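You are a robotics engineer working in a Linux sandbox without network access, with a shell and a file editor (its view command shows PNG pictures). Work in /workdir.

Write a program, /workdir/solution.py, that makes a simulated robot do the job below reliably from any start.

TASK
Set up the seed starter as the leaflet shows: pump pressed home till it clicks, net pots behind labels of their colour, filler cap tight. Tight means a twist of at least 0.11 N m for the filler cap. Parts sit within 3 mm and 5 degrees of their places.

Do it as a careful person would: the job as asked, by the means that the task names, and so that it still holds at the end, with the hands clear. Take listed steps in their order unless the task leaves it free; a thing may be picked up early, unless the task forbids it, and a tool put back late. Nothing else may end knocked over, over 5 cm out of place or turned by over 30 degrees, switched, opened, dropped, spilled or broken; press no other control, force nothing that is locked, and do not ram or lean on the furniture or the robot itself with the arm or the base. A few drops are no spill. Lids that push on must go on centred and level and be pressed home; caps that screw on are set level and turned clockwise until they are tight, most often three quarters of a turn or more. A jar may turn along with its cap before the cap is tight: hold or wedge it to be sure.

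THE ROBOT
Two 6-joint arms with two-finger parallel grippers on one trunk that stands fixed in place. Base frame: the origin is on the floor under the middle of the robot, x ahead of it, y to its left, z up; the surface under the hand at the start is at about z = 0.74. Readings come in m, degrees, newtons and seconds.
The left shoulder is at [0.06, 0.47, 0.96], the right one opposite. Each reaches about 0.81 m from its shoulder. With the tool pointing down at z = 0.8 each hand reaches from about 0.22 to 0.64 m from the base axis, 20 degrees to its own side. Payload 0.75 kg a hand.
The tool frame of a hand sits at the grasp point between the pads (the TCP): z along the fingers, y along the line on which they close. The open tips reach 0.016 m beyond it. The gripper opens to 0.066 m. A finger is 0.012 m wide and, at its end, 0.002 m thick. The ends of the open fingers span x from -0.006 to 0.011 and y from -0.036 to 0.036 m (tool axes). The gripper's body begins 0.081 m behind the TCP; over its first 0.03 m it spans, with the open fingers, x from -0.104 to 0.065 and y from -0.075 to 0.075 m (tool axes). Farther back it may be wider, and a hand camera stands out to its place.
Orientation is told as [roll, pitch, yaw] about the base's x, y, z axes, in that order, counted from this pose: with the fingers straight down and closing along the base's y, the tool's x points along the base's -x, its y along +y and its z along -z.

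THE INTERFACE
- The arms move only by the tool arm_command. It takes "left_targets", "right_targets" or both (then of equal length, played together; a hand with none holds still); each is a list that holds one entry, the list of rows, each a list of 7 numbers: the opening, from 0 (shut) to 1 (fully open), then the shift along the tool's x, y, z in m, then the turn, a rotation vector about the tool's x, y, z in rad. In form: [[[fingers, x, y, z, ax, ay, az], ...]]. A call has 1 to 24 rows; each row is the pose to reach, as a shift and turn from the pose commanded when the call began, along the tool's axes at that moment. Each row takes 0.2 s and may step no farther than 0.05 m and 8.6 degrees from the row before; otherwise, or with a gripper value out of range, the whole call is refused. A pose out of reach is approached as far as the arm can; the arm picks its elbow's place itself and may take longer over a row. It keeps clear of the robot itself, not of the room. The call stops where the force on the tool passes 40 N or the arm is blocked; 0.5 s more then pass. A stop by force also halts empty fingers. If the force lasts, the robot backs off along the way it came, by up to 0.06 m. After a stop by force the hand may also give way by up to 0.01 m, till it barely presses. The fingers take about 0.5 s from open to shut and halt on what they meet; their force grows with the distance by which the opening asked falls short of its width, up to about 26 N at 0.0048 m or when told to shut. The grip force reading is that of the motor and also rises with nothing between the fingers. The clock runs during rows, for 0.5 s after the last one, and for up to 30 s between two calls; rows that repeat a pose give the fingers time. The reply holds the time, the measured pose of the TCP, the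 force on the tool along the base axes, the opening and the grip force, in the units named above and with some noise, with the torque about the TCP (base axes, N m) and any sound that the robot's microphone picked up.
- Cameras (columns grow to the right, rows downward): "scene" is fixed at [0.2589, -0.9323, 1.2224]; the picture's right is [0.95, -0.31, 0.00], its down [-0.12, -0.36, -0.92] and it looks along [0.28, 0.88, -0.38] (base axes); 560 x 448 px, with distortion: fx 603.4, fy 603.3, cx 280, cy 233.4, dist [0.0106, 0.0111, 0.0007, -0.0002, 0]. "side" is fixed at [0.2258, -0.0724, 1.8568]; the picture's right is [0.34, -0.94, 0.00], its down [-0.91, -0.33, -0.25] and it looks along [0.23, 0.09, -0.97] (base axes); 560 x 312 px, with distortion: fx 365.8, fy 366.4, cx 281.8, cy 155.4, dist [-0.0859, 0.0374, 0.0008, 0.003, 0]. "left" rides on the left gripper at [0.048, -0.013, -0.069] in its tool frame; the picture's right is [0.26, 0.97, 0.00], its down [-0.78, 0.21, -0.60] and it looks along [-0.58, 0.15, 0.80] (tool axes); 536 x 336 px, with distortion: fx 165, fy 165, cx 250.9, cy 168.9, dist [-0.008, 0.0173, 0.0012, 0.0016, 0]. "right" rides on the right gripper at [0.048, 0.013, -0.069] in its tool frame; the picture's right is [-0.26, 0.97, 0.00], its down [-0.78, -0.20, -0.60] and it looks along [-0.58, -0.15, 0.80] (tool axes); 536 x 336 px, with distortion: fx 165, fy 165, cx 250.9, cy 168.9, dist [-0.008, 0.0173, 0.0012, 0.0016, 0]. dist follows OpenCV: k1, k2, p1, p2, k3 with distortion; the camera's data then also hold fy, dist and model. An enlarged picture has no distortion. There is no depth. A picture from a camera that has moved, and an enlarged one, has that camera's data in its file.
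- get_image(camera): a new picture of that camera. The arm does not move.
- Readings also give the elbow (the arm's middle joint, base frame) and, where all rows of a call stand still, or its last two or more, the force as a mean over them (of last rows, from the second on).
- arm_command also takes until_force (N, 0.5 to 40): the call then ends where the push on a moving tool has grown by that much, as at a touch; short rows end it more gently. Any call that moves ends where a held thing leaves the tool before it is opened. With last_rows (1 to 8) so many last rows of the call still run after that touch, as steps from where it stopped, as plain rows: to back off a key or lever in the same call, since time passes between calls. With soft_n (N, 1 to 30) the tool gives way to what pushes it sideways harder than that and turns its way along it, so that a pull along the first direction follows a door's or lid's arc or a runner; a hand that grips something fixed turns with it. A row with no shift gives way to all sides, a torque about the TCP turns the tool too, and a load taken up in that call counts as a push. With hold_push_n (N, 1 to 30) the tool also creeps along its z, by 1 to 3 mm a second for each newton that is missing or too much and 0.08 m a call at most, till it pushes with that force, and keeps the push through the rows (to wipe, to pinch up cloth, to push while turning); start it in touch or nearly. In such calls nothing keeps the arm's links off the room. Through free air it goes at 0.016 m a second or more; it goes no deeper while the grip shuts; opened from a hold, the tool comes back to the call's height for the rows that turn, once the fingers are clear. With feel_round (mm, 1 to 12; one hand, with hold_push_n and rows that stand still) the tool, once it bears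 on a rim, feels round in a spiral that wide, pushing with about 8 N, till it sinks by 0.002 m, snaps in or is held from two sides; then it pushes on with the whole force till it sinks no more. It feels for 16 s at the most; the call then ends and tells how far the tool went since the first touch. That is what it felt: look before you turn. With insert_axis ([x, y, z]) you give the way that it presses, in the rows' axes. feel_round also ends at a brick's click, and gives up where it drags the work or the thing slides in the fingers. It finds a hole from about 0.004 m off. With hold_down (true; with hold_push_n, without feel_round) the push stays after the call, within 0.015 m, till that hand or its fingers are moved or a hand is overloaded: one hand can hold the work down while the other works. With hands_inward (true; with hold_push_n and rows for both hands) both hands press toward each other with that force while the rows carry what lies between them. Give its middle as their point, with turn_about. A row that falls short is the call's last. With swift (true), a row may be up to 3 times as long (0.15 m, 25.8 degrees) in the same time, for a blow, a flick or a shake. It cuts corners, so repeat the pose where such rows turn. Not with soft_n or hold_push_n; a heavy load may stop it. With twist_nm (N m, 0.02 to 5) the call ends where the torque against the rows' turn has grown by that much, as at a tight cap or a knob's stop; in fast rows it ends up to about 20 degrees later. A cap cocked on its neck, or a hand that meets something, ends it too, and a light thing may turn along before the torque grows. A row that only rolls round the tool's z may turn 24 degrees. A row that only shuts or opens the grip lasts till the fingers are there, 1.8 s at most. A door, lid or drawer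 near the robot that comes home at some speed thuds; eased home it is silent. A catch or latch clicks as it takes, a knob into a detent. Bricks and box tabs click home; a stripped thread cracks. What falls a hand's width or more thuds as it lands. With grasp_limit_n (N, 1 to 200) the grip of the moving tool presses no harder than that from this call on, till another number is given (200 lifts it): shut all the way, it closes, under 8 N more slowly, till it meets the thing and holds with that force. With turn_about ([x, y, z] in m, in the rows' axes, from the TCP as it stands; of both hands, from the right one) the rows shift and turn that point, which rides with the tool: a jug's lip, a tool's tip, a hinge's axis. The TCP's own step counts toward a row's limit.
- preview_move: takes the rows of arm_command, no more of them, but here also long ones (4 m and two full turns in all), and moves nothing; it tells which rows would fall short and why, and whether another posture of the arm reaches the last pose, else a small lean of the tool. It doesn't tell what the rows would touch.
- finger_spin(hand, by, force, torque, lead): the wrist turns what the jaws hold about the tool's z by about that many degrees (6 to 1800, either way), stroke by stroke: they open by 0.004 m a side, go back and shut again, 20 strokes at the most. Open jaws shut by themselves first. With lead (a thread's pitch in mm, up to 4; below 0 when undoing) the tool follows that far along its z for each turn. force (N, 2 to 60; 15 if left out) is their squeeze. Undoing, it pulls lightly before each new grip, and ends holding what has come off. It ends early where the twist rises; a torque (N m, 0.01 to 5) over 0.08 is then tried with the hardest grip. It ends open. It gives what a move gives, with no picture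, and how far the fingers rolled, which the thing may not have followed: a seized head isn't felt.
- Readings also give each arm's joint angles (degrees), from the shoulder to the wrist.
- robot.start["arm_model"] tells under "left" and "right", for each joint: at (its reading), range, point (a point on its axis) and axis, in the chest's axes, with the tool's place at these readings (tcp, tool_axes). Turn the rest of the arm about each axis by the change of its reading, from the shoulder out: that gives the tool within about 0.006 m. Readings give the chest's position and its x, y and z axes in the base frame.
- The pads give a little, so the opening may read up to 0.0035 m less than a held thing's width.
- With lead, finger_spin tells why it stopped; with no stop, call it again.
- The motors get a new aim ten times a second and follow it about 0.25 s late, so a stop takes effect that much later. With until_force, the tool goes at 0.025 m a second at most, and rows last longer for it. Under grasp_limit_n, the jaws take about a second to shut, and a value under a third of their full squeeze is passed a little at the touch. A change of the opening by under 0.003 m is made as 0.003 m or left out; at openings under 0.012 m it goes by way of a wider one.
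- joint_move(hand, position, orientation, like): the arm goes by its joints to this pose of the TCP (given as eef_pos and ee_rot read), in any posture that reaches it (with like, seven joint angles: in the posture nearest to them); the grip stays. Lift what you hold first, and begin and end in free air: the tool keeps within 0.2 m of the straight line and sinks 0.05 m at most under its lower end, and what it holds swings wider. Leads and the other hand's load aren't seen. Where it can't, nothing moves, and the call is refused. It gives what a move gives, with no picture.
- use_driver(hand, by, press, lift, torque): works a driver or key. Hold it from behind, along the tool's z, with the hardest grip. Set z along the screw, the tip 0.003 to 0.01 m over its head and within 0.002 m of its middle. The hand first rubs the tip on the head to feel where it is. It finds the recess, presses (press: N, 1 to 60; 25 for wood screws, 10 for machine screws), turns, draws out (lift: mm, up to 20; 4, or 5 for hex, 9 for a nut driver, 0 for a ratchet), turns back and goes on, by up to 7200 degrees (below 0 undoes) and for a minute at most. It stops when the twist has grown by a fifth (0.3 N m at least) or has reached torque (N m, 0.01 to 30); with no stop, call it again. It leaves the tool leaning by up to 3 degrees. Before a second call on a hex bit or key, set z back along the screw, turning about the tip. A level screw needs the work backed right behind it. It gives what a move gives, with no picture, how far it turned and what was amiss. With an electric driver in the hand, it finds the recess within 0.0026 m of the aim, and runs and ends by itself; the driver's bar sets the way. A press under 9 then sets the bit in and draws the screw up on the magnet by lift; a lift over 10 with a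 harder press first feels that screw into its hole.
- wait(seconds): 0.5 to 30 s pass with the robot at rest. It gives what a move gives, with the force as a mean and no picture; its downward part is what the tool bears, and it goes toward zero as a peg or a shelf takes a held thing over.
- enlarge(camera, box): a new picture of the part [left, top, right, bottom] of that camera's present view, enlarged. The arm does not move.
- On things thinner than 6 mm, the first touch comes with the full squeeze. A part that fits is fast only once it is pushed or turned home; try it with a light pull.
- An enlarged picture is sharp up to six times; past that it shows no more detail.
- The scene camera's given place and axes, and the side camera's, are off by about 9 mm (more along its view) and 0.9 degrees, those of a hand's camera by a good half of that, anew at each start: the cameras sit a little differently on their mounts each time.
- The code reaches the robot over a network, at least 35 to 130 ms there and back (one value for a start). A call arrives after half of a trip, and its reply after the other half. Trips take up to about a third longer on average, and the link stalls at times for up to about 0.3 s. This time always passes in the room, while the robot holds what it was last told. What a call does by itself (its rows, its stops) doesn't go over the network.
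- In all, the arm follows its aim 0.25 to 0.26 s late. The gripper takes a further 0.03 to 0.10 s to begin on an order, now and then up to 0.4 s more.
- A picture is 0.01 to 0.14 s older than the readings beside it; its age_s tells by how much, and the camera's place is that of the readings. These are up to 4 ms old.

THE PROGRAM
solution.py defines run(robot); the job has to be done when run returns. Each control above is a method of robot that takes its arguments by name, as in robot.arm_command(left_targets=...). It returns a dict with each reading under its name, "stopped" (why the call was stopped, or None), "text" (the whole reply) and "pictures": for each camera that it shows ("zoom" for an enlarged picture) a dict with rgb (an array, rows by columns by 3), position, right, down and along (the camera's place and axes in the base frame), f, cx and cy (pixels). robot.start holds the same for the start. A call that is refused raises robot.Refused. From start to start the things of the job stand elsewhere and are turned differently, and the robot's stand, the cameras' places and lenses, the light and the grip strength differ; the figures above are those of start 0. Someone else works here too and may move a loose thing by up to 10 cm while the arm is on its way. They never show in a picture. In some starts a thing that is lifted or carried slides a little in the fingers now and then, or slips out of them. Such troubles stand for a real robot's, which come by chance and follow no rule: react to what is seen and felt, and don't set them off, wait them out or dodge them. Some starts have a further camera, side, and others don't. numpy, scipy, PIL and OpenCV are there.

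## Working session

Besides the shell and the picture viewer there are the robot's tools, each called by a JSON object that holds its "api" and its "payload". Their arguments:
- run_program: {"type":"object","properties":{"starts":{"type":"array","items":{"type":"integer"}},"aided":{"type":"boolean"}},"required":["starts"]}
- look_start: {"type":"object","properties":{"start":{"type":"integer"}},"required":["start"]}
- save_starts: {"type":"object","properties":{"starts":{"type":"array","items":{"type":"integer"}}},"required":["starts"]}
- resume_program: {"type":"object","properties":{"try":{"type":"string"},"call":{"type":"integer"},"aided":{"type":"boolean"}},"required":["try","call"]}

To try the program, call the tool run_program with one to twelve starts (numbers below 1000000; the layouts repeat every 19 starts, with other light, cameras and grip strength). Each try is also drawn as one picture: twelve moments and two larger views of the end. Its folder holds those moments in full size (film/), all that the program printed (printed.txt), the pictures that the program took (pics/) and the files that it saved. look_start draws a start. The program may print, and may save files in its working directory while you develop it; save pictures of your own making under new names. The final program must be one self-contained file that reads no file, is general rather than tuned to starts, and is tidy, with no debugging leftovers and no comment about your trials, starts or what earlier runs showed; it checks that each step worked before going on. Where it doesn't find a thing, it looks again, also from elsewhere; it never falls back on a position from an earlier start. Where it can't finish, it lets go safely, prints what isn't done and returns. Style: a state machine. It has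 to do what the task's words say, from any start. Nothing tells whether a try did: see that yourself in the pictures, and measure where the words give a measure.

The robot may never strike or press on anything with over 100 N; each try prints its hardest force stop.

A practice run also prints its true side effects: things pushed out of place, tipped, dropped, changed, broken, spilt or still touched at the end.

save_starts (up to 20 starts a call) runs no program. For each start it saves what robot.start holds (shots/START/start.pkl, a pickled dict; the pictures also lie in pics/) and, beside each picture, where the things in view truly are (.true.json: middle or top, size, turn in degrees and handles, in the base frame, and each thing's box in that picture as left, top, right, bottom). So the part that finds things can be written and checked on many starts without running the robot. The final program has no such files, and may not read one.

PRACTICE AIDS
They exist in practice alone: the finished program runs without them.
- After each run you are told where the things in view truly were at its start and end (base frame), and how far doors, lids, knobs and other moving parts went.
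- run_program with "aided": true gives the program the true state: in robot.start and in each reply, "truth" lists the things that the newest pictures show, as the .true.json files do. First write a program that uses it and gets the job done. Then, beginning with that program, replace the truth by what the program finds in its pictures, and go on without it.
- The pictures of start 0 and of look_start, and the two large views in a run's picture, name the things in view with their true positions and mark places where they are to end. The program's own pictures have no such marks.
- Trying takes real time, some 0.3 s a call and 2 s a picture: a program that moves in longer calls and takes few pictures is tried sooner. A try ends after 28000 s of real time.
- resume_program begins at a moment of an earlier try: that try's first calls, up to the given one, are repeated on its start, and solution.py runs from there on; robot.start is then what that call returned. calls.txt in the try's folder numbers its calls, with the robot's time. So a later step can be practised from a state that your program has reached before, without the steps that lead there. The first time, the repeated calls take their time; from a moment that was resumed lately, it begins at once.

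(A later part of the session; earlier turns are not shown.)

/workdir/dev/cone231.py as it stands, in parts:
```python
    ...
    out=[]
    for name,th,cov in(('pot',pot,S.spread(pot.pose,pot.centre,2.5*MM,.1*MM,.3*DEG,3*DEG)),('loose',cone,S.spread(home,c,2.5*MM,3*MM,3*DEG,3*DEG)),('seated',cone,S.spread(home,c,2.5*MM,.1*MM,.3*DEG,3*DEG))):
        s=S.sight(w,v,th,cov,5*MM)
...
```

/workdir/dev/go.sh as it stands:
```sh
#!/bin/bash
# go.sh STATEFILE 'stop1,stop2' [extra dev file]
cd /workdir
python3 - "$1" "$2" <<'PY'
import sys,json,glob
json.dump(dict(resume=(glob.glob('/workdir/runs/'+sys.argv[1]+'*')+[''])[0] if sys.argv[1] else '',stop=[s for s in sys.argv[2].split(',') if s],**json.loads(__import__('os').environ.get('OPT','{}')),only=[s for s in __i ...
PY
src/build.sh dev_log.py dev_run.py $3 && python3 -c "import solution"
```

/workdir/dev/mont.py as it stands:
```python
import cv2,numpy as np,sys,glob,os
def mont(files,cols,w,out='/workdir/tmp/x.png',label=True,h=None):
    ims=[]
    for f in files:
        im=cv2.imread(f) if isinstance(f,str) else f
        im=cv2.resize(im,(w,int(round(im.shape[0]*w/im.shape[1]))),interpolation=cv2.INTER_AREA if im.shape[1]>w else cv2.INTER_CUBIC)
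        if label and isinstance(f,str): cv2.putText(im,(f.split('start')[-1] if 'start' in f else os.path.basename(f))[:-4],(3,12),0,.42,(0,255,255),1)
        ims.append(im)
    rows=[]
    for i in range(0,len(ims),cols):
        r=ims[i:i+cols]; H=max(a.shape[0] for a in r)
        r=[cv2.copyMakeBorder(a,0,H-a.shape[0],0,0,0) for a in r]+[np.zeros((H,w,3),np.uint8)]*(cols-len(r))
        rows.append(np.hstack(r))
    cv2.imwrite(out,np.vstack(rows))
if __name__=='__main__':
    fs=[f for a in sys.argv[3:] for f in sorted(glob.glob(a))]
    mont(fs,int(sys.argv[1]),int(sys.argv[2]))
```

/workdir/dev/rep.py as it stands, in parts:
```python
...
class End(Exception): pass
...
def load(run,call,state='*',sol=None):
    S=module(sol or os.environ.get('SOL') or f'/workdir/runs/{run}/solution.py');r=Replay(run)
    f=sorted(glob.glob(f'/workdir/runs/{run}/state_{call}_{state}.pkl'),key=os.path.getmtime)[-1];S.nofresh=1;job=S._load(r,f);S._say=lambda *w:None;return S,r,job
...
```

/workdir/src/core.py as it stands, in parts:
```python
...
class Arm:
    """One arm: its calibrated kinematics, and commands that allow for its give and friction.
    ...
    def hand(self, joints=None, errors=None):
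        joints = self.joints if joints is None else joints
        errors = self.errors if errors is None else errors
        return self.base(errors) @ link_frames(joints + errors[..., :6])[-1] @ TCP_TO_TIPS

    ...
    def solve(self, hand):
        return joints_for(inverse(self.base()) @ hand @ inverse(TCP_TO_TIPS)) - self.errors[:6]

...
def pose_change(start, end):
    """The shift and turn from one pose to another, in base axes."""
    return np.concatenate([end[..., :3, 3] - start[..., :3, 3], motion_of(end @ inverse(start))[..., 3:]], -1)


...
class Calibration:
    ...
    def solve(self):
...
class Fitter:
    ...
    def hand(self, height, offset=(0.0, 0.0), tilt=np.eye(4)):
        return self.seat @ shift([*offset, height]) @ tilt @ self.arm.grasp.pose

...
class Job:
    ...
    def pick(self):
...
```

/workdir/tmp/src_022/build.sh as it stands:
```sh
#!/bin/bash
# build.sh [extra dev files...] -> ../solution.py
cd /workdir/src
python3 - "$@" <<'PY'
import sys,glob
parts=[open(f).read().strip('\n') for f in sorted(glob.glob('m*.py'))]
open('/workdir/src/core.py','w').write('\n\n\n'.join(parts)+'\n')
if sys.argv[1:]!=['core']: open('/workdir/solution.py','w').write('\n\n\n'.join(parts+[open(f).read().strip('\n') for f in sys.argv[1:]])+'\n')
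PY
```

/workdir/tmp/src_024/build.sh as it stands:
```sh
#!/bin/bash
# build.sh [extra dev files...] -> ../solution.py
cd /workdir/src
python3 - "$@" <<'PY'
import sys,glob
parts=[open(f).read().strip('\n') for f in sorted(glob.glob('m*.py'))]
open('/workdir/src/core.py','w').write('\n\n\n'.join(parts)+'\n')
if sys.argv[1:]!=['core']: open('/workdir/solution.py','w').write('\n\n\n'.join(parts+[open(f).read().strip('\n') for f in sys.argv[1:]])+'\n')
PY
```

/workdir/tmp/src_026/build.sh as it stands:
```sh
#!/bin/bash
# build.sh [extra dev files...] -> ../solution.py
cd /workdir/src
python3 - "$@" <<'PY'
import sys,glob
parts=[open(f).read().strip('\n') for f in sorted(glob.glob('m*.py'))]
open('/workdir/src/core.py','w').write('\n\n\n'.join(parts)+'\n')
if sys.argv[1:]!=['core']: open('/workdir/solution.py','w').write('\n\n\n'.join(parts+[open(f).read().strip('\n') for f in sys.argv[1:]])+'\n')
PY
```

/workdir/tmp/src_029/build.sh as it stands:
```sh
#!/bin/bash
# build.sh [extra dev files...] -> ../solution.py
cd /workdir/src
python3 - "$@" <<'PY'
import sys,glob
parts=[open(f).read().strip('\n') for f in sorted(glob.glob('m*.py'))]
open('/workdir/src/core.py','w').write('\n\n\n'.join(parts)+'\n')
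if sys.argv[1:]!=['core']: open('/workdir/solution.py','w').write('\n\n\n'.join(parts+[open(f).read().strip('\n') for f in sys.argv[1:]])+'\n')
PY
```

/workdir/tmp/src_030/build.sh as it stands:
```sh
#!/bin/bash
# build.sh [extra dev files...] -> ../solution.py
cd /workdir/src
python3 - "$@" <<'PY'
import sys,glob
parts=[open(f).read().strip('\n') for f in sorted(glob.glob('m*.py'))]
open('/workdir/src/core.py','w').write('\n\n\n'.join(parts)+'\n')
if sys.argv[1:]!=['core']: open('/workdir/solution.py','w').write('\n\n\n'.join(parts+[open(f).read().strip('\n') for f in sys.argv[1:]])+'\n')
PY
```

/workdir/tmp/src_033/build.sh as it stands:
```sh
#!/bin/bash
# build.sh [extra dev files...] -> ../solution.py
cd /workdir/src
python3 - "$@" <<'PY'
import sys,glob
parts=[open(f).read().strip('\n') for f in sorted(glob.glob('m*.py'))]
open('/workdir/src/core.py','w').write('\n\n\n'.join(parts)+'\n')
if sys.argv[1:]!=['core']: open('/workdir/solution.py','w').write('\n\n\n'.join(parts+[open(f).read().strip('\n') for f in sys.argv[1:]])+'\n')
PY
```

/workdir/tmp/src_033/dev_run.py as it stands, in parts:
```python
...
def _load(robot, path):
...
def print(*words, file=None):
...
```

```bash
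cd /workdir; dev/go.sh '' 'pull_tank'
```

```text
{"resume": "", "stop": ["pull_tank"], "only": []}
```

{"api": "run_program", "payload": {"starts": [234], "aided": true}}

```text
start 234: the program ran to its end; ended at 260 s after 167 calls; force stops 0; side effects: none; picture: runs/034_start234/film.png
truly, at the start (base frame, m): seed starter tank middle [0.577, 0.06, 0.791], turned -90.0 degrees; grow deck middle [0.44, 0.06, 0.756], turned -90.0 degrees; green net pot middle [0.51, 0.315, 0.77], turned -90.0 degrees; peat cone middle [0.688, 0.247, 0.772], turned -161.0 degrees; sprouting dome middle [0.332, 0.008, 0.759], turned 4.0 degrees; purple net pot middle [0.51, 0.39, 0.77], turned -90.0 degrees; peat cone middle [0.619, 0.301, 0.772], turned 80.0 degrees; sprouting dome middle [0.44, -0.2, 0.767], turned -90.0 degrees; orange net pot middle [0.51, 0.24, 0.77], turned -90.0 degrees; peat cone middle [0.65, 0.428, 0.772], turned 87.0 degrees; sprouting dome middle [0.24, -0.045, 0.759], turned 87.0 degrees; lamp post middle [0.525, -0.12, 0.819], turned -90.0 degrees; lamp hood middle [0.418, -0.357, 0.757], turned -144.0 degrees; water pump middle [0.443, 0.262, 0.763], turned 131.0 degrees; filler cap middle [0.435, 0.325, 0.756], turned -90.0 degrees; green potting mat middle [0.545, 0.06, 0.751], turned -90.0 degrees
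truly, at the end (base frame, m): seed starter tank middle [0.577, 0.06, 0.791], turned -90.0 degrees; grow deck middle [0.336, 0.325, 0.748], turned 91.0 degrees; green net pot middle [0.51, 0.315, 0.77], turned -90.0 degrees; peat cone middle [0.688, 0.247, 0.772], turned -161.0 degrees; sprouting dome middle [0.543, -0.212, 0.767], turned -27.0 degrees; purple net pot middle [0.51, 0.39, 0.77], turned -90.0 degrees; peat cone middle [0.619, 0.301, 0.772], turned 80.0 degrees; sprouting dome middle [0.44, -0.2, 0.767], turned -90.0 degrees; orange net pot middle [0.51, 0.24, 0.77], turned -90.0 degrees; peat cone middle [0.65, 0.428, 0.772], turned 87.0 degrees; sprouting dome middle [0.302, -0.215, 0.759], turned 129.0 degrees; lamp post middle [0.525, -0.12, 0.819], turned -90.0 degrees; lamp hood middle [0.418, -0.357, 0.757], turned -144.0 degrees; water pump middle [0.443, 0.262, 0.763], turned 131.0 degrees; filler cap middle [0.435, 0.325, 0.756], turned -90.0 degrees; green potting mat middle [0.545, 0.06, 0.751], turned -90.0 degrees
```

```bash
cd /workdir; grep -v "sight" runs/034_start234/trace.txt | cut -c1-140 | tail -32; cat > dev/lag.py <<'E'
"""lag of the hand at the end of the approach to a grip"""
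import rep,sys,glob,os,numpy as np
for run in sys.argv[1:]:
    st=sorted((int(os.path.basename(f).split('_')[1]),os.path.basename(f).split('_',2)[2][:-4]) for f in glob.glob(f'/workdir/runs/{run}/state_*'))
    out=[]
    S,r,job=rep.load(run,st[3][0],st[3][1])
    mf=S.move_freely
    def spy(arm,hand,step=.012):
        mf(arm,hand,step)
        if step==2*S.CREEP and not arm.held and arm.opening>0:
            out.append((job.part.kind.name[:6],arm.side[0],hand[:3,3].round(2).tolist(),((arm.hand()[:3,3]-hand[:3,3])*1000).round(1).tolist(),round(float(np.linalg.norm(arm.hand()[:3,3]-hand[:3,3]))*1000,1)));raise rep.End()
    S.move_freely=spy
    for c,name in st:
        if name=='pick':
            job=S._load(r,f'/workdir/runs/{run}/state_{c}_{name}.pkl')
            try: job.pick()
            except Exception as e: pass
    print(run,[o[-1] for o in out]);print('   ',sorted(out,key=lambda o:-o[-1])[:2],flush=True)
E
cd dev; ./L lag.py 034_start234 029_start190 029_start191 029_start194 029_start195 029_start196 029_start197 029_start200 029_start204
```

```text
#97 t139 find_parts  
#97 t139 read_labels  
#102 t161 clear_way  
#102 t161 plan deck 
#102 t161 pick deck left lean 9 w57 cost 2.4
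     grasp True [-0.3  0.3  0.6] [-0.6 -0.  -0. ] w 56.3
#114 t178 plan deck 
#114 t178 carry deck left lean 10 w57 cost 1.2
     grasp True [-0.7 -0.4  4. ] [ 0.3 -0.  -0. ] w 56.3
#118 t188 put_down deck 
     lower to -0.5  -> [0.2 1.  0.6] [-0.5, 0.6, 7.8]  
#124 t195 clear_way deck 
#124 t195 plan dome 
#124 t195 pick dome right lean 10 w48 cost 0.6
     grasp True [-0.3 -0.1 -1.7] [ 0.2  0.1 -0.1] w 45.8
#138 t218 plan dome 
#138 t218 carry dome right lean 9 w48 cost 0.4
     grasp True [-0.  0.  0.] [-0.1  0.1  0. ] w 45.8
#141 t222 put_down dome 
     lower to -0.5  -> [0.3 0.6 0.4] [-0.4, 0.8, 1.6]  
#148 t230 clear_way dome 
#148 t230 plan dome 
#148 t230 pick dome right lean 8 w48 cost 0.7
     grasp True [1.2 0.  0.9] [ 0.3 -0.5  0.2] w 45.8
#157 t243 plan dome 
#157 t243 carry dome right lean 9 w48 cost 0.4
     grasp True [-0. -0. -0.] [-0.2  0.3  0.1] w 45.8
#161 t252 put_down dome 
     lower to -0.5  -> [-1.5 -0.4  0.9] [1.2, 0.3, 1.3]  
#167 t260 clear_way dome 
#167 t260 pull_tank  
RSS 282 cpu 28
034_start234 [1.7, 2.6, 1.2]
    [('dome', 'r', [0.24, -0.05, 0.76], [1.7, 0.9, 1.7], 2.6), ('deck', 'l', [0.44, 0.05, 0.76], [-0.0, 1.6, -0.4], 1.7)]
029_start190 [2.2, 0.7, 2.8, 0.6, 1.1, 0.6, 0.5, 1.2, 1.9, 1.6, 1.4, 1.4, 2.1, 0.8, 0.9, 0.9, 1.3]
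    [('pump', 'l', [0.44, 0.14, 0.77], [1.3, -2.0, 1.4], 2.8), ('deck', 'r', [0.44, -0.04, 0.76], [1.1, -0.5, 1.9], 2.2)]
029_start191 [0.4, 1.8, 1.4, 0.6, 2.5, 1.6, 1.1, 1.8, 1.3, 2.3, 0.6, 0.3, 1.0, 0.5, 2.3, 1.8]
    [('green ', 'l', [0.52, 0.31, 0.79], [1.5, 0.8, 1.9], 2.5), ('peat c', 'l', [0.67, 0.41, 0.79], [0.6, 2.0, 1.0], 2.3)]
029_start194 [1.5, 0.5, 1.3, 1.3, 1.7, 1.4, 1.5, 2.7, 0.6, 2.8, 0.7, 0.5, 0.7, 2.2, 1.3, 0.6, 1.1]
    [('peat c', 'l', [0.62, 0.37, 0.79], [-2.0, 1.4, -1.3], 2.8), ('peat c', 'l', [0.62, 0.32, 0.79], [-0.8, -1.5, 2.1], 2.7)]
029_start195 [1.8, 0.5, 1.9, 1.3, 2.8, 0.6, 2.2, 2.8, 2.5, 1.2, 1.1, 1.2, 1.2, 1.2, 1.2, 0.6]
    [('green ', 'l', [0.51, 0.21, 0.78], [2.0, 0.0, 1.9], 2.8), ('peat c', 'l', [0.64, 0.18, 0.79], [1.7, 1.3, 1.9], 2.8)]
029_start196 [0.5, 1.5, 2.3, 0.7, 2.7, 1.5, 1.9, 0.4, 0.9, 2.5, 3.1, 2.8, 0.7, 1.0, 2.2, 1.4, 5.7, 1.2]
    [('lamp p', 'r', [0.52, -0.13, 0.82], [-3.7, -1.4, -4.1], 5.7), ('peat c', 'l', [0.69, 0.24, 0.79], [0.9, -0.9, 2.8], 3.1)]
029_start197 [2.4, 1.4, 1.4, 1.9, 1.4, 2.0, 1.0, 3.9, 1.3, 1.3, 1.2, 2.3, 1.3, 2.5, 1.6, 1.5, 4.3]
    [('lamp h', 'r', [0.65, -0.38, 0.76], [1.7, 2.5, 3.1], 4.3), ('peat c', 'l', [0.63, 0.19, 0.79], [0.9, -0.6, 3.7], 3.9)]
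029_start200 [1.3, 2.0, 1.9, 0.5, 1.6, 0.3, 0.7, 1.5, 1.3, 1.2, 1.2, 2.0, 1.3, 1.4, 1.7, 1.5, 1.4, 0.9, 0.7]
    [('dome', 'r', [0.35, -0.15, 0.76], [0.8, 1.4, 1.2], 2.0), ('peat c', 'l', [0.72, 0.28, 0.75], [1.0, 0.1, 1.7], 2.0)]
029_start204 [1.9, 1.0, 1.0, 1.2, 3.2, 0.9, 1.7, 1.1, 3.3, 1.3, 1.2, 2.0, 2.1, 1.1, 1.1]
    [('peat c', 'l', [0.68, 0.37, 0.79], [1.1, -0.5, 3.1], 3.3), ('purple', 'l', [0.56, 0.34, 0.78], [1.4, 0.0, 2.9], 3.2)]
```

```bash
cd /workdir; python3 - <<'E'
import glob,os,json,subprocess,numpy as np
run='033_start234'
calls=[l.split() for l in open(f'runs/{run}/calls.txt')]
en=[(int(c[0]),float(c[1])) for c in calls if c[-1]=='enlarge']
pics=sorted(glob.glob(f'runs/{run}/pics/*_zoom.png'),key=lambda p:int(os.path.basename(p).split('_')[0]))
sel=[]
for e,p in zip(en,pics):
    j=json.load(open(p[:-4]+'.json'))
    if 195<e[1]<540 and j['position'][2]<.93: print(e,os.path.basename(p),j['position'],j['along']);sel.append(p)
print([c for c in calls if 196<float(c[1])<222]);print([c for c in calls if 368<float(c[1])<395])
allp=sorted(glob.glob(f'runs/{run}/pics/*.png'),key=lambda p:int(os.path.basename(p).split('_')[0]))
print([os.path.basename(p) for p in allp if 145<int(os.path.basename(p).split('_')[0])<165 or 266<int(os.path.basename(p).split('_')[0])<284])
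E
```

```text
(127, 205.2) 152_zoom.png [0.3315, 0.034, 0.9094] [0.0546, -0.4152, -0.908]
(213, 341.9) 247_zoom.png [0.302, -0.0713, 0.8904] [-0.6618, 0.3617, -0.6566]
(220, 350.1) 255_zoom.png [0.2901, -0.0725, 0.8349] [-0.6469, 0.3973, -0.6509]
(225, 361.3) 260_zoom.png [0.5025, -0.259, 0.8716] [0.5026, 0.5728, -0.6476]
(235, 377.4) 271_zoom.png [0.2615, 0.0013, 0.8943] [0.7011, 0.1269, -0.7017]
(324, 523.1) 366_zoom.png [0.3492, 0.0097, 0.9139] [0.0067, -0.2539, -0.9672]
(330, 530.1) 372_zoom.png [0.3385, 0.0259, 0.8599] [0.0041, -0.2542, -0.9672]
(334, 537.6) 377_zoom.png [0.2773, -0.2122, 0.8782] [0.2951, 0.1039, -0.9498]
[['123', '196.9', 's', 'arm_command'], ['124', '201.7', 's', 'arm_command'], ['125', '204.1', 's', 'arm_command'], ['126', '205.1', 's', 'wait'], ['127', '205.2', 's', 'enlarge'], ['128', '206.5', 's', 'arm_command'], ['129', '208.5', 's', 'arm_command'], ['130', '210.0', 's', 'arm_command'], ['131', '211.4', 's', 'arm_command'], ['132', '212.9', 's', 'arm_command'], ['133', '217.7', 's', 'arm_command'], ['134', '219.8', 's', 'arm_command'], ['135', '220.9', 's', 'wait'], ['136', '220.9', 's', 'enlarge']]
[['231', '368.5', 's', 'arm_command'], ['232', '375.2', 's', 'arm_command'], ['233', '376.3', 's', 'arm_command'], ['234', '377.4', 's', 'wait'], ['235', '377.4', 's', 'enlarge'], ['236', '378.7', 's', 'arm_command'], ['237', '380.7', 's', 'arm_command'], ['238', '382.0', 's', 'arm_command'], ['239', '383.6', 's', 'arm_command'], ['240', '385.4', 's', 'arm_command'], ['241', '390.1', 's', 'arm_command'], ['242', '390.9', 's', 'arm_command'], ['243', '393.0', 's', 'arm_command'], ['244', '394.1', 's', 'wait'], ['245', '394.1', 's', 'enlarge']]
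['152_zoom.png', '163_zoom.png', '271_zoom.png', '282_zoom.png']
```

```bash
cd /workdir; python3 - <<'E'
import json,numpy as np,cv2
for run,ns in (('033_start234',(152,271,366,247)),):
  for n in ns:
    j=json.load(open(f'runs/{run}/pics/{n}_zoom.json'));h,w=cv2.imread(f'runs/{run}/pics/{n}_zoom.png').shape[:2]
    d=np.array(j['along'])+np.array(j['right'])*(w/2-j['cx'])/j['f']+np.array(j['down'])*(h/2-j['cy'])/j['f'];p=np.array(j['position'])
    print(n,(p+d*(.758-p[2])/d[2]).round(3))
E
python3 dev/mont.py 3 600 runs/033_start234/film/0[2345]_* runs/033_start234/pics/366_zoom.png runs/033_start234/pics/372_zoom.png
```

```text
152 [0.326 0.015 0.758]
271 [0.325 0.015 0.758]
366 [0.331 0.016 0.758]
247 [ 0.236 -0.035  0.758]
```

View /workdir/tmp/x.png

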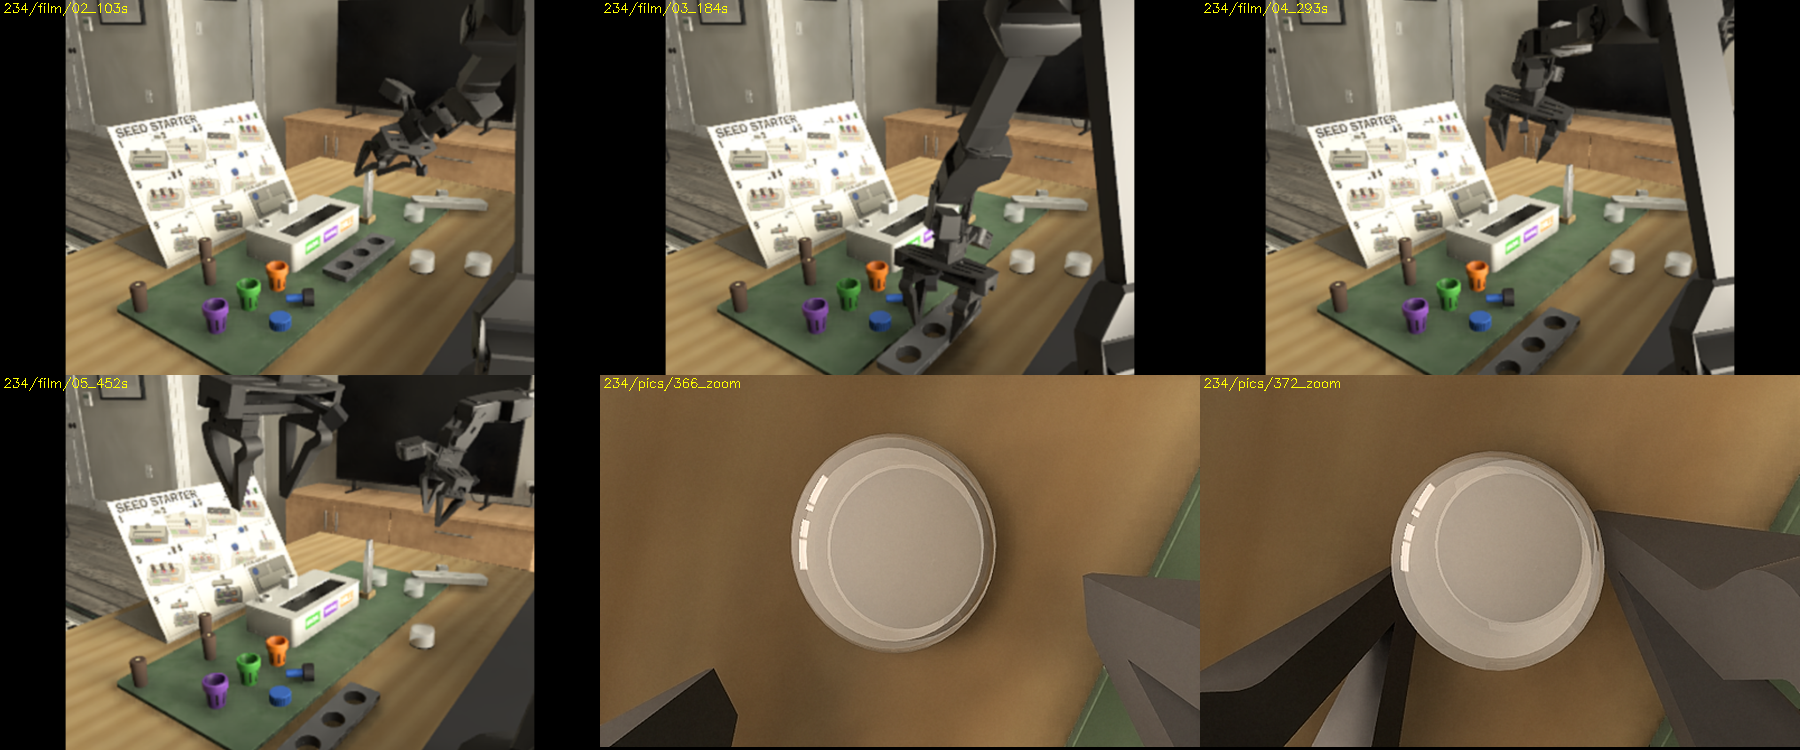

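```bash
cd /workdir/dev; cat > t1.py <<'E'
import rep,numpy as np
S,r,job=rep.load('034_start234',124,'pick')
send=S.Arm.send
def spy(self,aims,**o):
    out=send(self,aims,**o)
    print(r.count,len(aims),'aim',(self.aim[:3,3]*1000).round(1),'tcp-aim',(S.pose_change(self.aim,self.tcp)*np.repeat([1000,57.3],3)).round(1),'q',(self.joints/S.DEG).round(1),'bias',(self.bias/S.DEG).round(2),self.reply[self.side+'_contact_force'],out or '')
    return out
S.Arm.send=spy
st=S.Arm.settle
def spy2(self,hand,*a,**k):
    print('settle miss',((self.hand()[:3,3]-hand[:3,3])*1000).round(1),((self.solve(hand)-self.joints)/S.DEG).round(2));st(self,hand,*a,**k)
    print('   after   ',((self.hand()[:3,3]-hand[:3,3])*1000).round(1),((self.solve(hand)-self.joints)/S.DEG).round(2))
S.Arm.settle=spy2
job.pick()
print([ (a.errors[:6]/S.DEG).round(1) for a in job.arms])
E
./L t1.py
```

```text
125 14 aim [ 335.1  470.9 1127. ] tcp-aim [  0.   -3.1 -10.6  -0.    1.7  -0.7] q [ -0.4 -25.  105.   -0.1  84.8  -0.3] bias [0. 0. 0. 0. 0. 0.] [0.6, -0.7, -0.6] 
127 27 aim [253.1 -31.6 839.1] tcp-aim [-0.6 -6.1 -7.7 -1.3  0.6  0. ] q [61.  34.4 85.  13.4 63.8 53.6] bias [0. 0. 0. 0. 0. 0.] [-2.3, -3.7, 0.6] 
130 3 aim [246.  -34.4 811.2] tcp-aim [ 1.7 -2.5 -4.2 -0.5  0.2 -0.7] q [61.5 36.4 86.8 13.9 59.6 53.1] bias [0. 0. 0. 0. 0. 0.] [-0.4, -0.4, 1.0] 
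settle miss [0.8 1.5 0.8] [ 0.08  0.07  0.04 -0.24  0.28  0.02]
131 1 aim [247.7 -34.1 814.9] tcp-aim [-1.5 -5.5 -9.4 -1.2  1.  -0.3] q [61.5 36.6 86.8 13.8 60.3 53. ] bias [ 0.04  0.04  0.02 -0.12  0.14  0.01] [-0.5, -1.5, 0.6] 
132 1 aim [249.5 -30.7 823. ] tcp-aim [ -2.   -8.2 -17.7  -2.2   1.3  -0.2] q [61.6 36.6 86.8 13.5 60.  53.3] bias [ 0.09 -0.02  0.03 -0.21 -0.07  0.07] [1.8, 3.5, -2.6] 
   after    [ 0.7 -0.8 -0.8] [ 0.07 -0.13  0.06  0.13 -0.1  -0.16]
133 6 aim [241.1 -34.3 781.2] tcp-aim [ 2.6 -3.2 -3.2 -0.5  0.3 -0.6] q [62.1 39.2 87.9 14.1 55.7 52.6] bias [ 0.09 -0.02  0.03 -0.21 -0.07  0.07] [0.4, 1.4, 1.1] 
settle miss [1.7 0.9 1.7] [ 0.12  0.15  0.15  0.03 -0.    0.15]
134 1 aim [240.7 -35.2 780.3] tcp-aim [ 1.1 -3.7 -4.7 -0.7  0.3 -0.1] q [62.2 39.5 88.  14.1 55.8 53. ] bias [ 0.15  0.05  0.11 -0.19 -0.07  0.14] [0.0, -1.3, 1.4] 
   after    [-0.2 -0.6 -0.6] [-0.02 -0.1   0.04  0.1  -0.14 -0.22]
135 1 aim [240.7 -35.2 780.3] tcp-aim [ 0.6 -4.3 -6.4 -0.9  0.3 -0.3] q [62.3 39.6 88.1 14.  55.7 53.4] bias [ 0.15  0.05  0.11 -0.19 -0.07  0.14] [0.8, 0.9, 3.5] 
138 5 aim [244.8 -30.4 817.9] tcp-aim [ -3.7 -10.5 -20.3  -2.5   1.2  -0. ] q [62.3 36.8 88.  13.3 58.7 54.4] bias [ 0.15  0.05  0.11 -0.19 -0.07  0.14] [0.0, -0.6, -2.2] 
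[array([-0.2,  0.2, -0.1, -1.1, -2. ,  1.5]), array([ 0.1,  0.4, -0.1, -3.5,  1.9,  0.9])]
```

```bash
cd /workdir; src/build.sh core; sed -i "s/('loose',cone,S.spread(home,c,2.5\*MM,3\*MM,3\*DEG,3\*DEG))/('loose',cone,S.spread(home,c,2.5*MM,3*MM,.3*DEG,3*DEG))/" dev/cone231.py; cd dev; ./L cone231.py 033_start231 0.308,0.001,-91,0 518 521 528 610 614 638 642 720 728 751 756 840 843 | cut -d'|' -f1,4,5; cd ..; dev/go.sh '' '' >/dev/null; cd dev; ./L smoke.py a 029_start190 2>&1 | tail -5
```

```text
518 | loose m0.78 s0.45 [ 1.7 -0.4  1.4] lean 0.2 | seated m0.77 s0.45 [-0.  -2.7  0. ] lean 0.2
521 | loose m0.89 s0.98 [ 1.7 -0.8  1.5] lean 0.0 | seated m0.87 s0.98 [ 1.5 -0.9  0. ] lean 0.1
528 | loose m0.88 s0.87 [ 1.1 -0.6 -1.8] lean 0.1 | seated m0.89 s0.87 [ 1.3 -0.6  0. ] lean 0.1
610 | loose m0.87 s0.88 [ 0.5 -1.8 -5.2] lean 0.0 | seated m0.88 s0.91 [ 1.5 -1.   0. ] lean 0.1
614 | loose m0.86 s0.89 [ 1.3  0.6 -4.8] lean 0.0 | seated m0.90 s0.91 [ 1.5 -0.5  0. ] lean 0.0
638 | loose m0.90 s0.93 [ 1.7 -0.6  1.7] lean 0.0 | seated m0.88 s0.93 [ 1.5 -0.8  0. ] lean 0.1
642 | loose m0.91 s0.89 [ 1.1 -0.5  0.3] lean 0.1 | seated m0.91 s0.89 [ 1.2 -0.5  0. ] lean 0.0
720 | loose m0.90 s0.89 [ 1.1 -0.5 -2. ] lean 0.1 | seated m0.91 s0.85 [ 1.3 -0.5  0. ] lean 0.0
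728 | loose m0.83 s0.94 [ 1.2  0.3 -4.6] lean 0.0 | seated m0.90 s0.94 [ 1.5 -0.4  0. ] lean 0.0
751 | loose m0.88 s0.89 [ 0.5 -1.8 -5.4] lean 0.0 | seated m0.89 s0.89 [ 1.5 -0.9  0. ] lean 0.1
756 | loose m0.90 s0.89 [ 1.2 -0.5 -2.1] lean 0.1 | seated m0.92 s0.89 [ 1.4 -0.6  0. ] lean 0.0
840 | loose m0.87 s0.88 [ 0.5 -1.8 -5.1] lean 0.0 | seated m0.87 s0.91 [ 1.5 -1.   0. ] lean 0.1
843 | loose m0.91 s0.89 [ 1.2 -0.7  0.2] lean 0.1 | seated m0.91 s0.89 [ 1.3 -0.6  0. ] lean 0.0
190 827 next_part lamp hood was recover now finish
029_start190 157 states 127s
```

```bash
cd /workdir; src/build.sh; python3 -c "import solution"; awk 'length>120' solution.py | wc -l; diff tmp/solution_033.py solution.py; cp solution.py tmp/solution_035.py; rm -rf tmp/src_035; cp -r src tmp/src_035
```

```text
0
2491a2492
>         A cone that is down in its pot has no room to be cocked.
2495c2496
<         loose = spread(home, centre, 2.5 * MM, 3 * MM, 3 * DEG, 3 * DEG)
---
>         loose = spread(home, centre, 2.5 * MM, 3 * MM, (0.3 if slot.kind is CONE else 3) * DEG, 3 * DEG)
```

{"api": "run_program", "payload": {"starts": [236,237,238,239,240,241,242,243]}}

```text
start 236: the program ran to its end; ended at 1158 s after 805 calls; force stops 0; side effects: none; picture: runs/035_start236/film.png
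truly, at the start (base frame, m): seed starter tank middle [0.583, -0.059, 0.791], turned 91.0 degrees; grow deck middle [0.378, 0.004, 0.755], turned -49.0 degrees; green net pot middle [0.498, 0.229, 0.77], turned 122.0 degrees; peat cone middle [0.635, 0.166, 0.772], turned -164.0 degrees; sprouting dome middle [0.459, -0.415, 0.767], turned -58.0 degrees; purple net pot middle [0.51, 0.29, 0.77], turned -90.0 degrees; peat cone middle [0.612, 0.285, 0.772], turned 101.0 degrees; sprouting dome middle [0.34, -0.142, 0.759], turned -180.0 degrees; orange net pot middle [0.522, 0.134, 0.77], turned 144.0 degrees; peat cone middle [0.564, 0.273, 0.772], turned -23.0 degrees; sprouting dome middle [0.332, -0.387, 0.759], turned -6.0 degrees; lamp post middle [0.525, -0.22, 0.819], turned -90.0 degrees; lamp hood middle [0.647, -0.389, 0.759], turned -50.0 degrees; water pump middle [0.435, 0.135, 0.771], turned -90.0 degrees; filler cap middle [0.435, 0.225, 0.756], turned -90.0 degrees; green potting mat middle [0.545, -0.04, 0.751], turned -90.0 degrees
truly, at the end (base frame, m): seed starter tank middle [0.318, -0.003, 0.783], turned 89.0 degrees; grow deck middle [0.341, -0.003, 0.804], turned -91.0 degrees; green net pot middle [0.34, -0.067, 0.803], turned 179.0 degrees; peat cone middle [0.34, -0.067, 0.808], turned 164.0 degrees; sprouting dome middle [0.341, 0.061, 0.832], turned -75.0 degrees; purple net pot middle [0.34, -0.003, 0.803], turned 165.0 degrees; peat cone middle [0.34, 0.061, 0.808], turned -16.0 degrees; sprouting dome middle [0.34, -0.068, 0.832], turned -91.0 degrees; orange net pot middle [0.34, 0.061, 0.803], turned 51.0 degrees; peat cone middle [0.341, -0.004, 0.808], turned -173.0 degrees; sprouting dome middle [0.34, -0.003, 0.832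], turned -101.0 degrees; lamp post middle [0.276, -0.003, 0.873], turned -91.0 degrees; lamp hood middle [0.32, -0.003, 0.929], turned 89.0 degrees; water pump middle [0.34, 0.029, 0.771], turned -107.0 degrees; filler cap middle [0.279, -0.091, 0.81], turned 142.0 degrees
The seed starter is set up.

start 237: the program ran to its end; ended at 1467 s after 998 calls; force stops 0; side effects: none; picture: runs/035_start237/film.png
truly, at the start (base frame, m): seed starter tank middle [0.577, -0.04, 0.791], turned -90.0 degrees; grow deck middle [0.423, -0.012, 0.756], turned -94.0 degrees; green net pot middle [0.51, 0.215, 0.77], turned -90.0 degrees; peat cone middle [0.642, 0.128, 0.772], turned 7.0 degrees; sprouting dome middle [0.278, -0.273, 0.759], turned -117.0 degrees; purple net pot middle [0.51, 0.29, 0.77], turned -90.0 degrees; peat cone middle [0.651, 0.213, 0.772], turned -103.0 degrees; sprouting dome middle [0.451, -0.186, 0.767], turned 144.0 degrees; orange net pot middle [0.497, 0.16, 0.77], turned -81.0 degrees; peat cone middle [0.578, 0.342, 0.772], turned -60.0 degrees; sprouting dome middle [0.291, -0.356, 0.759], turned 12.0 degrees; lamp post middle [0.525, -0.22, 0.819], turned -90.0 degrees; lamp hood middle [0.587, -0.365, 0.759], turned 38.0 degrees; water pump middle [0.433, 0.148, 0.763], turned -49.0 degrees; filler cap middle [0.425, 0.234, 0.756], turned -17.0 degrees; green potting mat middle [0.545, -0.04, 0.751], turned -90.0 degrees
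truly, at the end (base frame, m): seed starter tank middle [0.311, -0.005, 0.783], turned -92.0 degrees; grow deck middle [0.289, -0.004, 0.804], turned 88.0 degrees; green net pot middle [0.291, 0.06, 0.803], turned -145.0 degrees; peat cone middle [0.292, 0.061, 0.808], turned -108.0 degrees; sprouting dome middle [0.291, 0.061, 0.832], turned 119.0 degrees; purple net pot middle [0.289, -0.004, 0.803], turned 130.0 degrees; peat cone middle [0.289, -0.004, 0.808], turned 158.0 degrees; sprouting dome middle [0.289, -0.004, 0.832], turned -135.0 degrees; orange net pot middle [0.287, -0.068, 0.803], turned 179.0 degrees; peat cone middle [0.287, -0.069, 0.808], turned -57.0 degrees; sprouting dome middle [0.287, -0.068, 0.832], turned 86.0 degrees; lamp post middle [0.352, -0.006, 0.873], turned -92.0 degrees; lamp hood middle [0.309, -0.005, 0.929], turned -92.0 degrees; water pump middle [0.288, -0.036, 0.771], turned -84.0 degrees; filler cap middle [0.352, 0.082, 0.81], turned 161.0 degrees
pick: the left hand was stopped: stopped in row 5 (left hand): the held thing left the tool; the commanded pose is now the measured one
fit: the tank is not where it was
The seed starter is set up.

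start 238: the program ran to its end; ended at 1467 s after 954 calls; force stops 0; side effects: none; picture: runs/035_start238/film.png
truly, at the start (base frame, m): seed starter tank middle [0.577, 0.01, 0.791], turned -90.0 degrees; grow deck middle [0.381, 0.041, 0.755], turned 111.0 degrees; green net pot middle [0.51, 0.265, 0.77], turned -90.0 degrees; peat cone middle [0.601, 0.227, 0.772], turned -178.0 degrees; sprouting dome middle [0.355, -0.142, 0.759], turned 168.0 degrees; purple net pot middle [0.51, 0.34, 0.77], turned -90.0 degrees; peat cone middle [0.581, 0.374, 0.772], turned -14.0 degrees; sprouting dome middle [0.452, -0.111, 0.767], turned -170.0 degrees; orange net pot middle [0.521, 0.199, 0.77], turned 145.0 degrees; peat cone middle [0.728, 0.281, 0.752], turned 79.0 degrees; sprouting dome middle [0.277, -0.274, 0.759], turned 122.0 degrees; lamp post middle [0.525, -0.17, 0.819], turned -90.0 degrees; lamp hood middle [0.582, -0.335, 0.759], turned 177.0 degrees; water pump middle [0.455, 0.187, 0.763], turned 68.0 degrees; filler cap middle [0.435, 0.275, 0.756], turned -90.0 degrees; green potting mat middle [0.545, 0.01, 0.751], turned -90.0 degrees
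truly, at the end (base frame, m): seed starter tank middle [0.31, 0.001, 0.783], turned -89.0 degrees; grow deck middle [0.288, 0.001, 0.804], turned 91.0 degrees; green net pot middle [0.286, 0.065, 0.803], turned -43.0 degrees; peat cone middle [0.286, 0.065, 0.808], turned 60.0 degrees; sprouting dome middle [0.289, -0.064, 0.832], turned -99.0 degrees; purple net pot middle [0.287, 0.001, 0.803], turned 163.0 degrees; peat cone middle [0.288, 0.001, 0.808], turned 152.0 degrees; sprouting dome middle [0.286, 0.065, 0.832], turned -27.0 degrees; orange net pot middle [0.289, -0.064, 0.803], turned 145.0 degrees; peat cone middle [0.288, -0.063, 0.808], turned -81.0 degrees; sprouting dome middle [0.287, 0.001, 0.832], turned 18.0 degrees; lamp post middle [0.351, 0.002, 0.873], turned -89.0 degrees; lamp hood middle [0.308, 0.001, 0.929], turned -89.0 degrees; water pump middle [0.289, -0.031, 0.771], turned 113.0 degrees; filler cap middle [0.346, 0.09, 0.81], turned 123.0 degrees
pick: the filler cap is not where it was
The seed starter is set up.

start 239: the program ran to its end; ended at 1614 s after 1068 calls; force stops 0; side effects: none; picture: runs/035_start239/film.png
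truly, at the start (base frame, m): seed starter tank middle [0.577, -0.04, 0.791], turned -90.0 degrees; grow deck middle [0.34, -0.078, 0.753], turned 119.0 degrees; green net pot middle [0.51, 0.215, 0.77], turned -90.0 degrees; peat cone middle [0.655, 0.152, 0.772], turned 134.0 degrees; sprouting dome middle [0.464, -0.276, 0.767], turned -172.0 degrees; purple net pot middle [0.51, 0.29, 0.77], turned -90.0 degrees; peat cone middle [0.689, 0.215, 0.772], turned -97.0 degrees; sprouting dome middle [0.343, -0.234, 0.759], turned 167.0 degrees; orange net pot middle [0.51, 0.14, 0.77], turned -90.0 degrees; peat cone middle [0.644, 0.319, 0.772], turned -149.0 degrees; sprouting dome middle [0.386, -0.361, 0.765], turned 87.0 degrees; lamp post middle [0.525, -0.22, 0.819], turned -90.0 degrees; lamp hood middle [0.629, -0.312, 0.759], turned -90.0 degrees; water pump middle [0.435, 0.135, 0.771], turned -90.0 degrees; filler cap middle [0.435, 0.225, 0.756], turned -90.0 degrees; green potting mat middle [0.545, -0.04, 0.751], turned -90.0 degrees
truly, at the end (base frame, m): seed starter tank middle [0.285, 0.006, 0.783], turned -87.0 degrees; grow deck middle [0.263, 0.005, 0.804], turned 92.0 degrees; green net pot middle [0.262, 0.069, 0.803], turned -128.0 degrees; peat cone middle [0.261, 0.069, 0.808], turned 11.0 degrees; sprouting dome middle [0.264, 0.007, 0.832], turned -140.0 degrees; purple net pot middle [0.264, 0.006, 0.803], turned 164.0 degrees; peat cone middle [0.264, 0.005, 0.808], turned 152.0 degrees; sprouting dome middle [0.262, 0.07, 0.832], turned 68.0 degrees; orange net pot middle [0.266, -0.059, 0.803], turned -134.0 degrees; peat cone middle [0.266, -0.06, 0.808], turned 152.0 degrees; sprouting dome middle [0.266, -0.058, 0.832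], turned 15.0 degrees; lamp post middle [0.327, 0.008, 0.873], turned -87.0 degrees; lamp hood middle [0.283, 0.006, 0.929], turned -87.0 degrees; water pump middle [0.265, -0.027, 0.771], turned -106.0 degrees; filler cap middle [0.319, 0.096, 0.81], turned 54.0 degrees
pick: the lamp hood is not where it was
pick: the fingers shut to 0 mm instead of 22
The seed starter is set up.

start 240: the program ran to its end; ended at 1161 s after 791 calls; force stops 0; side effects: none; picture: runs/035_start240/film.png
truly, at the start (base frame, m): seed starter tank middle [0.577, -0.04, 0.791], turned -90.0 degrees; grow deck middle [0.336, 0.046, 0.753], turned 167.0 degrees; green net pot middle [0.51, 0.215, 0.77], turned -90.0 degrees; peat cone middle [0.568, 0.159, 0.772], turned -14.0 degrees; sprouting dome middle [0.31, -0.202, 0.759], turned -53.0 degrees; purple net pot middle [0.51, 0.29, 0.77], turned -90.0 degrees; peat cone middle [0.623, 0.223, 0.772], turned 54.0 degrees; sprouting dome middle [0.354, -0.301, 0.759], turned 39.0 degrees; orange net pot middle [0.51, 0.14, 0.77], turned -90.0 degrees; peat cone middle [0.63, 0.315, 0.772], turned 140.0 degrees; sprouting dome middle [0.463, -0.232, 0.767], turned -120.0 degrees; lamp post middle [0.525, -0.22, 0.819], turned -90.0 degrees; lamp hood middle [0.685, -0.338, 0.759], turned -6.0 degrees; water pump middle [0.418, 0.141, 0.763], turned 6.0 degrees; filler cap middle [0.435, 0.225, 0.756], turned -90.0 degrees; green potting mat middle [0.545, -0.04, 0.751], turned -90.0 degrees
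truly, at the end (base frame, m): seed starter tank middle [0.312, -0.014, 0.783], turned -92.0 degrees; grow deck middle [0.29, -0.014, 0.804], turned 88.0 degrees; green net pot middle [0.292, 0.05, 0.803], turned -166.0 degrees; peat cone middle [0.292, 0.051, 0.808], turned -125.0 degrees; sprouting dome middle [0.292, 0.05, 0.832], turned 115.0 degrees; purple net pot middle [0.291, -0.014, 0.803], turned 120.0 degrees; peat cone middle [0.29, -0.013, 0.808], turned -39.0 degrees; sprouting dome middle [0.288, -0.078, 0.832], turned 118.0 degrees; orange net pot middle [0.288, -0.077, 0.803], turned -151.0 degrees; peat cone middle [0.288, -0.078, 0.808], turned 79.0 degrees; sprouting dome middle [0.291, -0.014, 0.832], turned 45.0 degrees; lamp post middle [0.354, -0.016, 0.873], turned -92.0 degrees; lamp hood middle [0.31, -0.014, 0.929], turned -92.0 degrees; water pump middle [0.289, -0.046, 0.771], turned 4.0 degrees; filler cap middle [0.353, 0.072, 0.81], turned 115.0 degrees
The seed starter is set up.

start 241: the program ran to its end; ended at 1546 s after 1042 calls; force stops 0; side effects: none; picture: runs/035_start241/film.png
truly, at the start (base frame, m): seed starter tank middle [0.629, -0.063, 0.791], turned -93.0 degrees; grow deck middle [0.413, -0.022, 0.756], turned 171.0 degrees; green net pot middle [0.51, 0.215, 0.77], turned -90.0 degrees; peat cone middle [0.512, 0.057, 0.772], turned -126.0 degrees; sprouting dome middle [0.341, -0.248, 0.759], turned -97.0 degrees; purple net pot middle [0.51, 0.29, 0.77], turned -90.0 degrees; peat cone middle [0.677, 0.285, 0.772], turned -119.0 degrees; sprouting dome middle [0.468, -0.289, 0.767], turned 157.0 degrees; orange net pot middle [0.51, 0.14, 0.77], turned -90.0 degrees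; peat cone middle [0.604, 0.318, 0.772], turned 68.0 degrees; sprouting dome middle [0.261, -0.306, 0.759], turned -126.0 degrees; lamp post middle [0.525, -0.22, 0.819], turned -90.0 degrees; lamp hood middle [0.621, -0.336, 0.759], turned -88.0 degrees; water pump middle [0.422, 0.137, 0.763], turned 79.0 degrees; filler cap middle [0.435, 0.225, 0.756], turned -90.0 degrees; green potting mat middle [0.545, -0.04, 0.751], turned -90.0 degrees
truly, at the end (base frame, m): seed starter tank middle [0.309, -0.005, 0.783], turned -90.0 degrees; grow deck middle [0.287, -0.005, 0.804], turned 90.0 degrees; green net pot middle [0.288, 0.06, 0.803], turned -17.0 degrees; peat cone middle [0.288, 0.059, 0.808], turned 162.0 degrees; sprouting dome middle [0.288, 0.06, 0.832], turned 170.0 degrees; purple net pot middle [0.288, -0.004, 0.803], turned -79.0 degrees; peat cone middle [0.288, -0.069, 0.808], turned 169.0 degrees; sprouting dome middle [0.288, -0.068, 0.832], turned -139.0 degrees; orange net pot middle [0.288, -0.068, 0.803], turned -154.0 degrees; peat cone middle [0.286, -0.005, 0.808], turned 24.0 degrees; sprouting dome middle [0.288, -0.004, 0.832], turned 131.0 degrees; lamp post middle [0.35, -0.006, 0.873], turned -90.0 degrees; lamp hood middle [0.307, -0.006, 0.929], turned -90.0 degrees; water pump middle [0.287, -0.037, 0.771], turned 90.0 degrees; filler cap middle [0.347, 0.082, 0.81], turned 88.0 degrees
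fit: the tank is not where it was
pick: the lamp hood is not where it was
The seed starter is set up.

start 242: the program ran to its end; ended at 1337 s after 901 calls; force stops 0; side effects: none; picture: runs/035_start242/film.png
truly, at the start (base frame, m): seed starter tank middle [0.554, 0.039, 0.791], turned 158.0 degrees; grow deck middle [0.326, 0.154, 0.748], turned -93.0 degrees; green net pot middle [0.574, 0.268, 0.77], turned 57.0 degrees; peat cone middle [0.579, -0.105, 0.772], turned 11.0 degrees; sprouting dome middle [0.504, -0.118, 0.767], turned 22.0 degrees; purple net pot middle [0.56, 0.34, 0.77], turned -90.0 degrees; peat cone middle [0.596, 0.412, 0.764], turned -149.0 degrees; sprouting dome middle [0.373, -0.329, 0.759], turned -77.0 degrees; orange net pot middle [0.56, 0.19, 0.77], turned -90.0 degrees; peat cone middle [0.679, 0.366, 0.772], turned 141.0 degrees; sprouting dome middle [0.272, -0.156, 0.759], turned -129.0 degrees; lamp post middle [0.575, -0.17, 0.819], turned -90.0 degrees; lamp hood middle [0.534, -0.325, 0.759], turned 96.0 degrees; water pump middle [0.485, 0.185, 0.771], turned -90.0 degrees; filler cap middle [0.485, 0.275, 0.756], turned -90.0 degrees; green potting mat middle [0.595, 0.01, 0.751], turned -90.0 degrees
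truly, at the end (base frame, m): seed starter tank middle [0.31, 0.016, 0.783], turned 89.0 degrees; grow deck middle [0.332, 0.016, 0.804], turned -91.0 degrees; green net pot middle [0.33, -0.048, 0.803], turned 57.0 degrees; peat cone middle [0.33, -0.05, 0.808], turned 163.0 degrees; sprouting dome middle [0.333, 0.017, 0.832], turned 96.0 degrees; purple net pot middle [0.332, 0.016, 0.803], turned 45.0 degrees; peat cone middle [0.332, 0.016, 0.808], turned -177.0 degrees; sprouting dome middle [0.333, 0.081, 0.832], turned 93.0 degrees; orange net pot middle [0.333, 0.081, 0.803], turned 177.0 degrees; peat cone middle [0.332, 0.08, 0.808], turned 72.0 degrees; sprouting dome middle [0.33, -0.049, 0.832], turned -177.0 degrees; lamp post middle [0.269, 0.017, 0.873], turned -91.0 degrees; lamp hood middle [0.313, 0.016, 0.929], turned 89.0 degrees; water pump middle [0.333, 0.048, 0.771], turned -105.0 degrees; filler cap middle [0.271, -0.071, 0.81], turned -81.0 degrees
pick: the peat cone is not where it was
The seed starter is set up.

start 243: the program ran to its end; ended at 1116 s after 779 calls; force stops 0; side effects: none; picture: runs/035_start243/film.png
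truly, at the start (base frame, m): seed starter tank middle [0.577, 0.06, 0.791], turned -90.0 degrees; grow deck middle [0.396, 0.137, 0.756], turned 168.0 degrees; green net pot middle [0.491, 0.296, 0.77], turned 84.0 degrees; peat cone middle [0.563, 0.24, 0.772], turned -67.0 degrees; sprouting dome middle [0.307, 0.042, 0.759], turned -22.0 degrees; purple net pot middle [0.51, 0.39, 0.77], turned -90.0 degrees; peat cone middle [0.672, 0.34, 0.772], turned -97.0 degrees; sprouting dome middle [0.306, -0.076, 0.759], turned 34.0 degrees; orange net pot middle [0.51, 0.24, 0.77], turned -90.0 degrees; peat cone middle [0.683, 0.284, 0.772], turned -85.0 degrees; sprouting dome middle [0.385, -0.32, 0.764], turned 7.0 degrees; lamp post middle [0.525, -0.12, 0.819], turned -90.0 degrees; lamp hood middle [0.549, -0.321, 0.761], turned -3.0 degrees; water pump middle [0.435, 0.235, 0.771], turned -90.0 degrees; filler cap middle [0.435, 0.325, 0.756], turned -90.0 degrees; green potting mat middle [0.545, 0.06, 0.751], turned -90.0 degrees
truly, at the end (base frame, m): seed starter tank middle [0.3, 0.003, 0.783], turned -90.0 degrees; grow deck middle [0.279, 0.002, 0.804], turned 90.0 degrees; green net pot middle [0.278, 0.066, 0.803], turned -4.0 degrees; peat cone middle [0.279, 0.066, 0.808], turned -44.0 degrees; sprouting dome middle [0.279, 0.066, 0.832], turned -25.0 degrees; purple net pot middle [0.279, 0.003, 0.803], turned 178.0 degrees; peat cone middle [0.278, -0.062, 0.808], turned 173.0 degrees; sprouting dome middle [0.28, 0.003, 0.832], turned -160.0 degrees; orange net pot middle [0.279, -0.061, 0.803], turned -168.0 degrees; peat cone middle [0.279, 0.004, 0.808], turned -179.0 degrees; sprouting dome middle [0.28, -0.061, 0.832], turned -84.0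 degrees; lamp post middle [0.342, 0.002, 0.873], turned -90.0 degrees; lamp hood middle [0.298, 0.003, 0.929], turned -90.0 degrees; water pump middle [0.278, -0.029, 0.771], turned 84.0 degrees; filler cap middle [0.338, 0.091, 0.81], turned -152.0 degrees
The seed starter is set up.
```

```bash
cd /workdir; python3 - <<'E'
import cv2,numpy as np
ims=[cv2.imread(f'/workdir/runs/035_start{s}/film.png')[600:,:640] for s in range(236,244)]
import glob
ims=[cv2.resize(cv2.imread(sorted(glob.glob(f'/workdir/runs/035_start{s}/pics/*_zoom.png'),key=lambda p:int(p.split('/')[-1].split('_')[0]))[k]),(450,282)) for s in range(236,244) for k in (-4,-2)]
cv2.imwrite('/workdir/tmp/x.png',np.vstack([np.hstack(ims[i:i+4]) for i in range(0,16,4)]))
E
```

```text
(no output)
```

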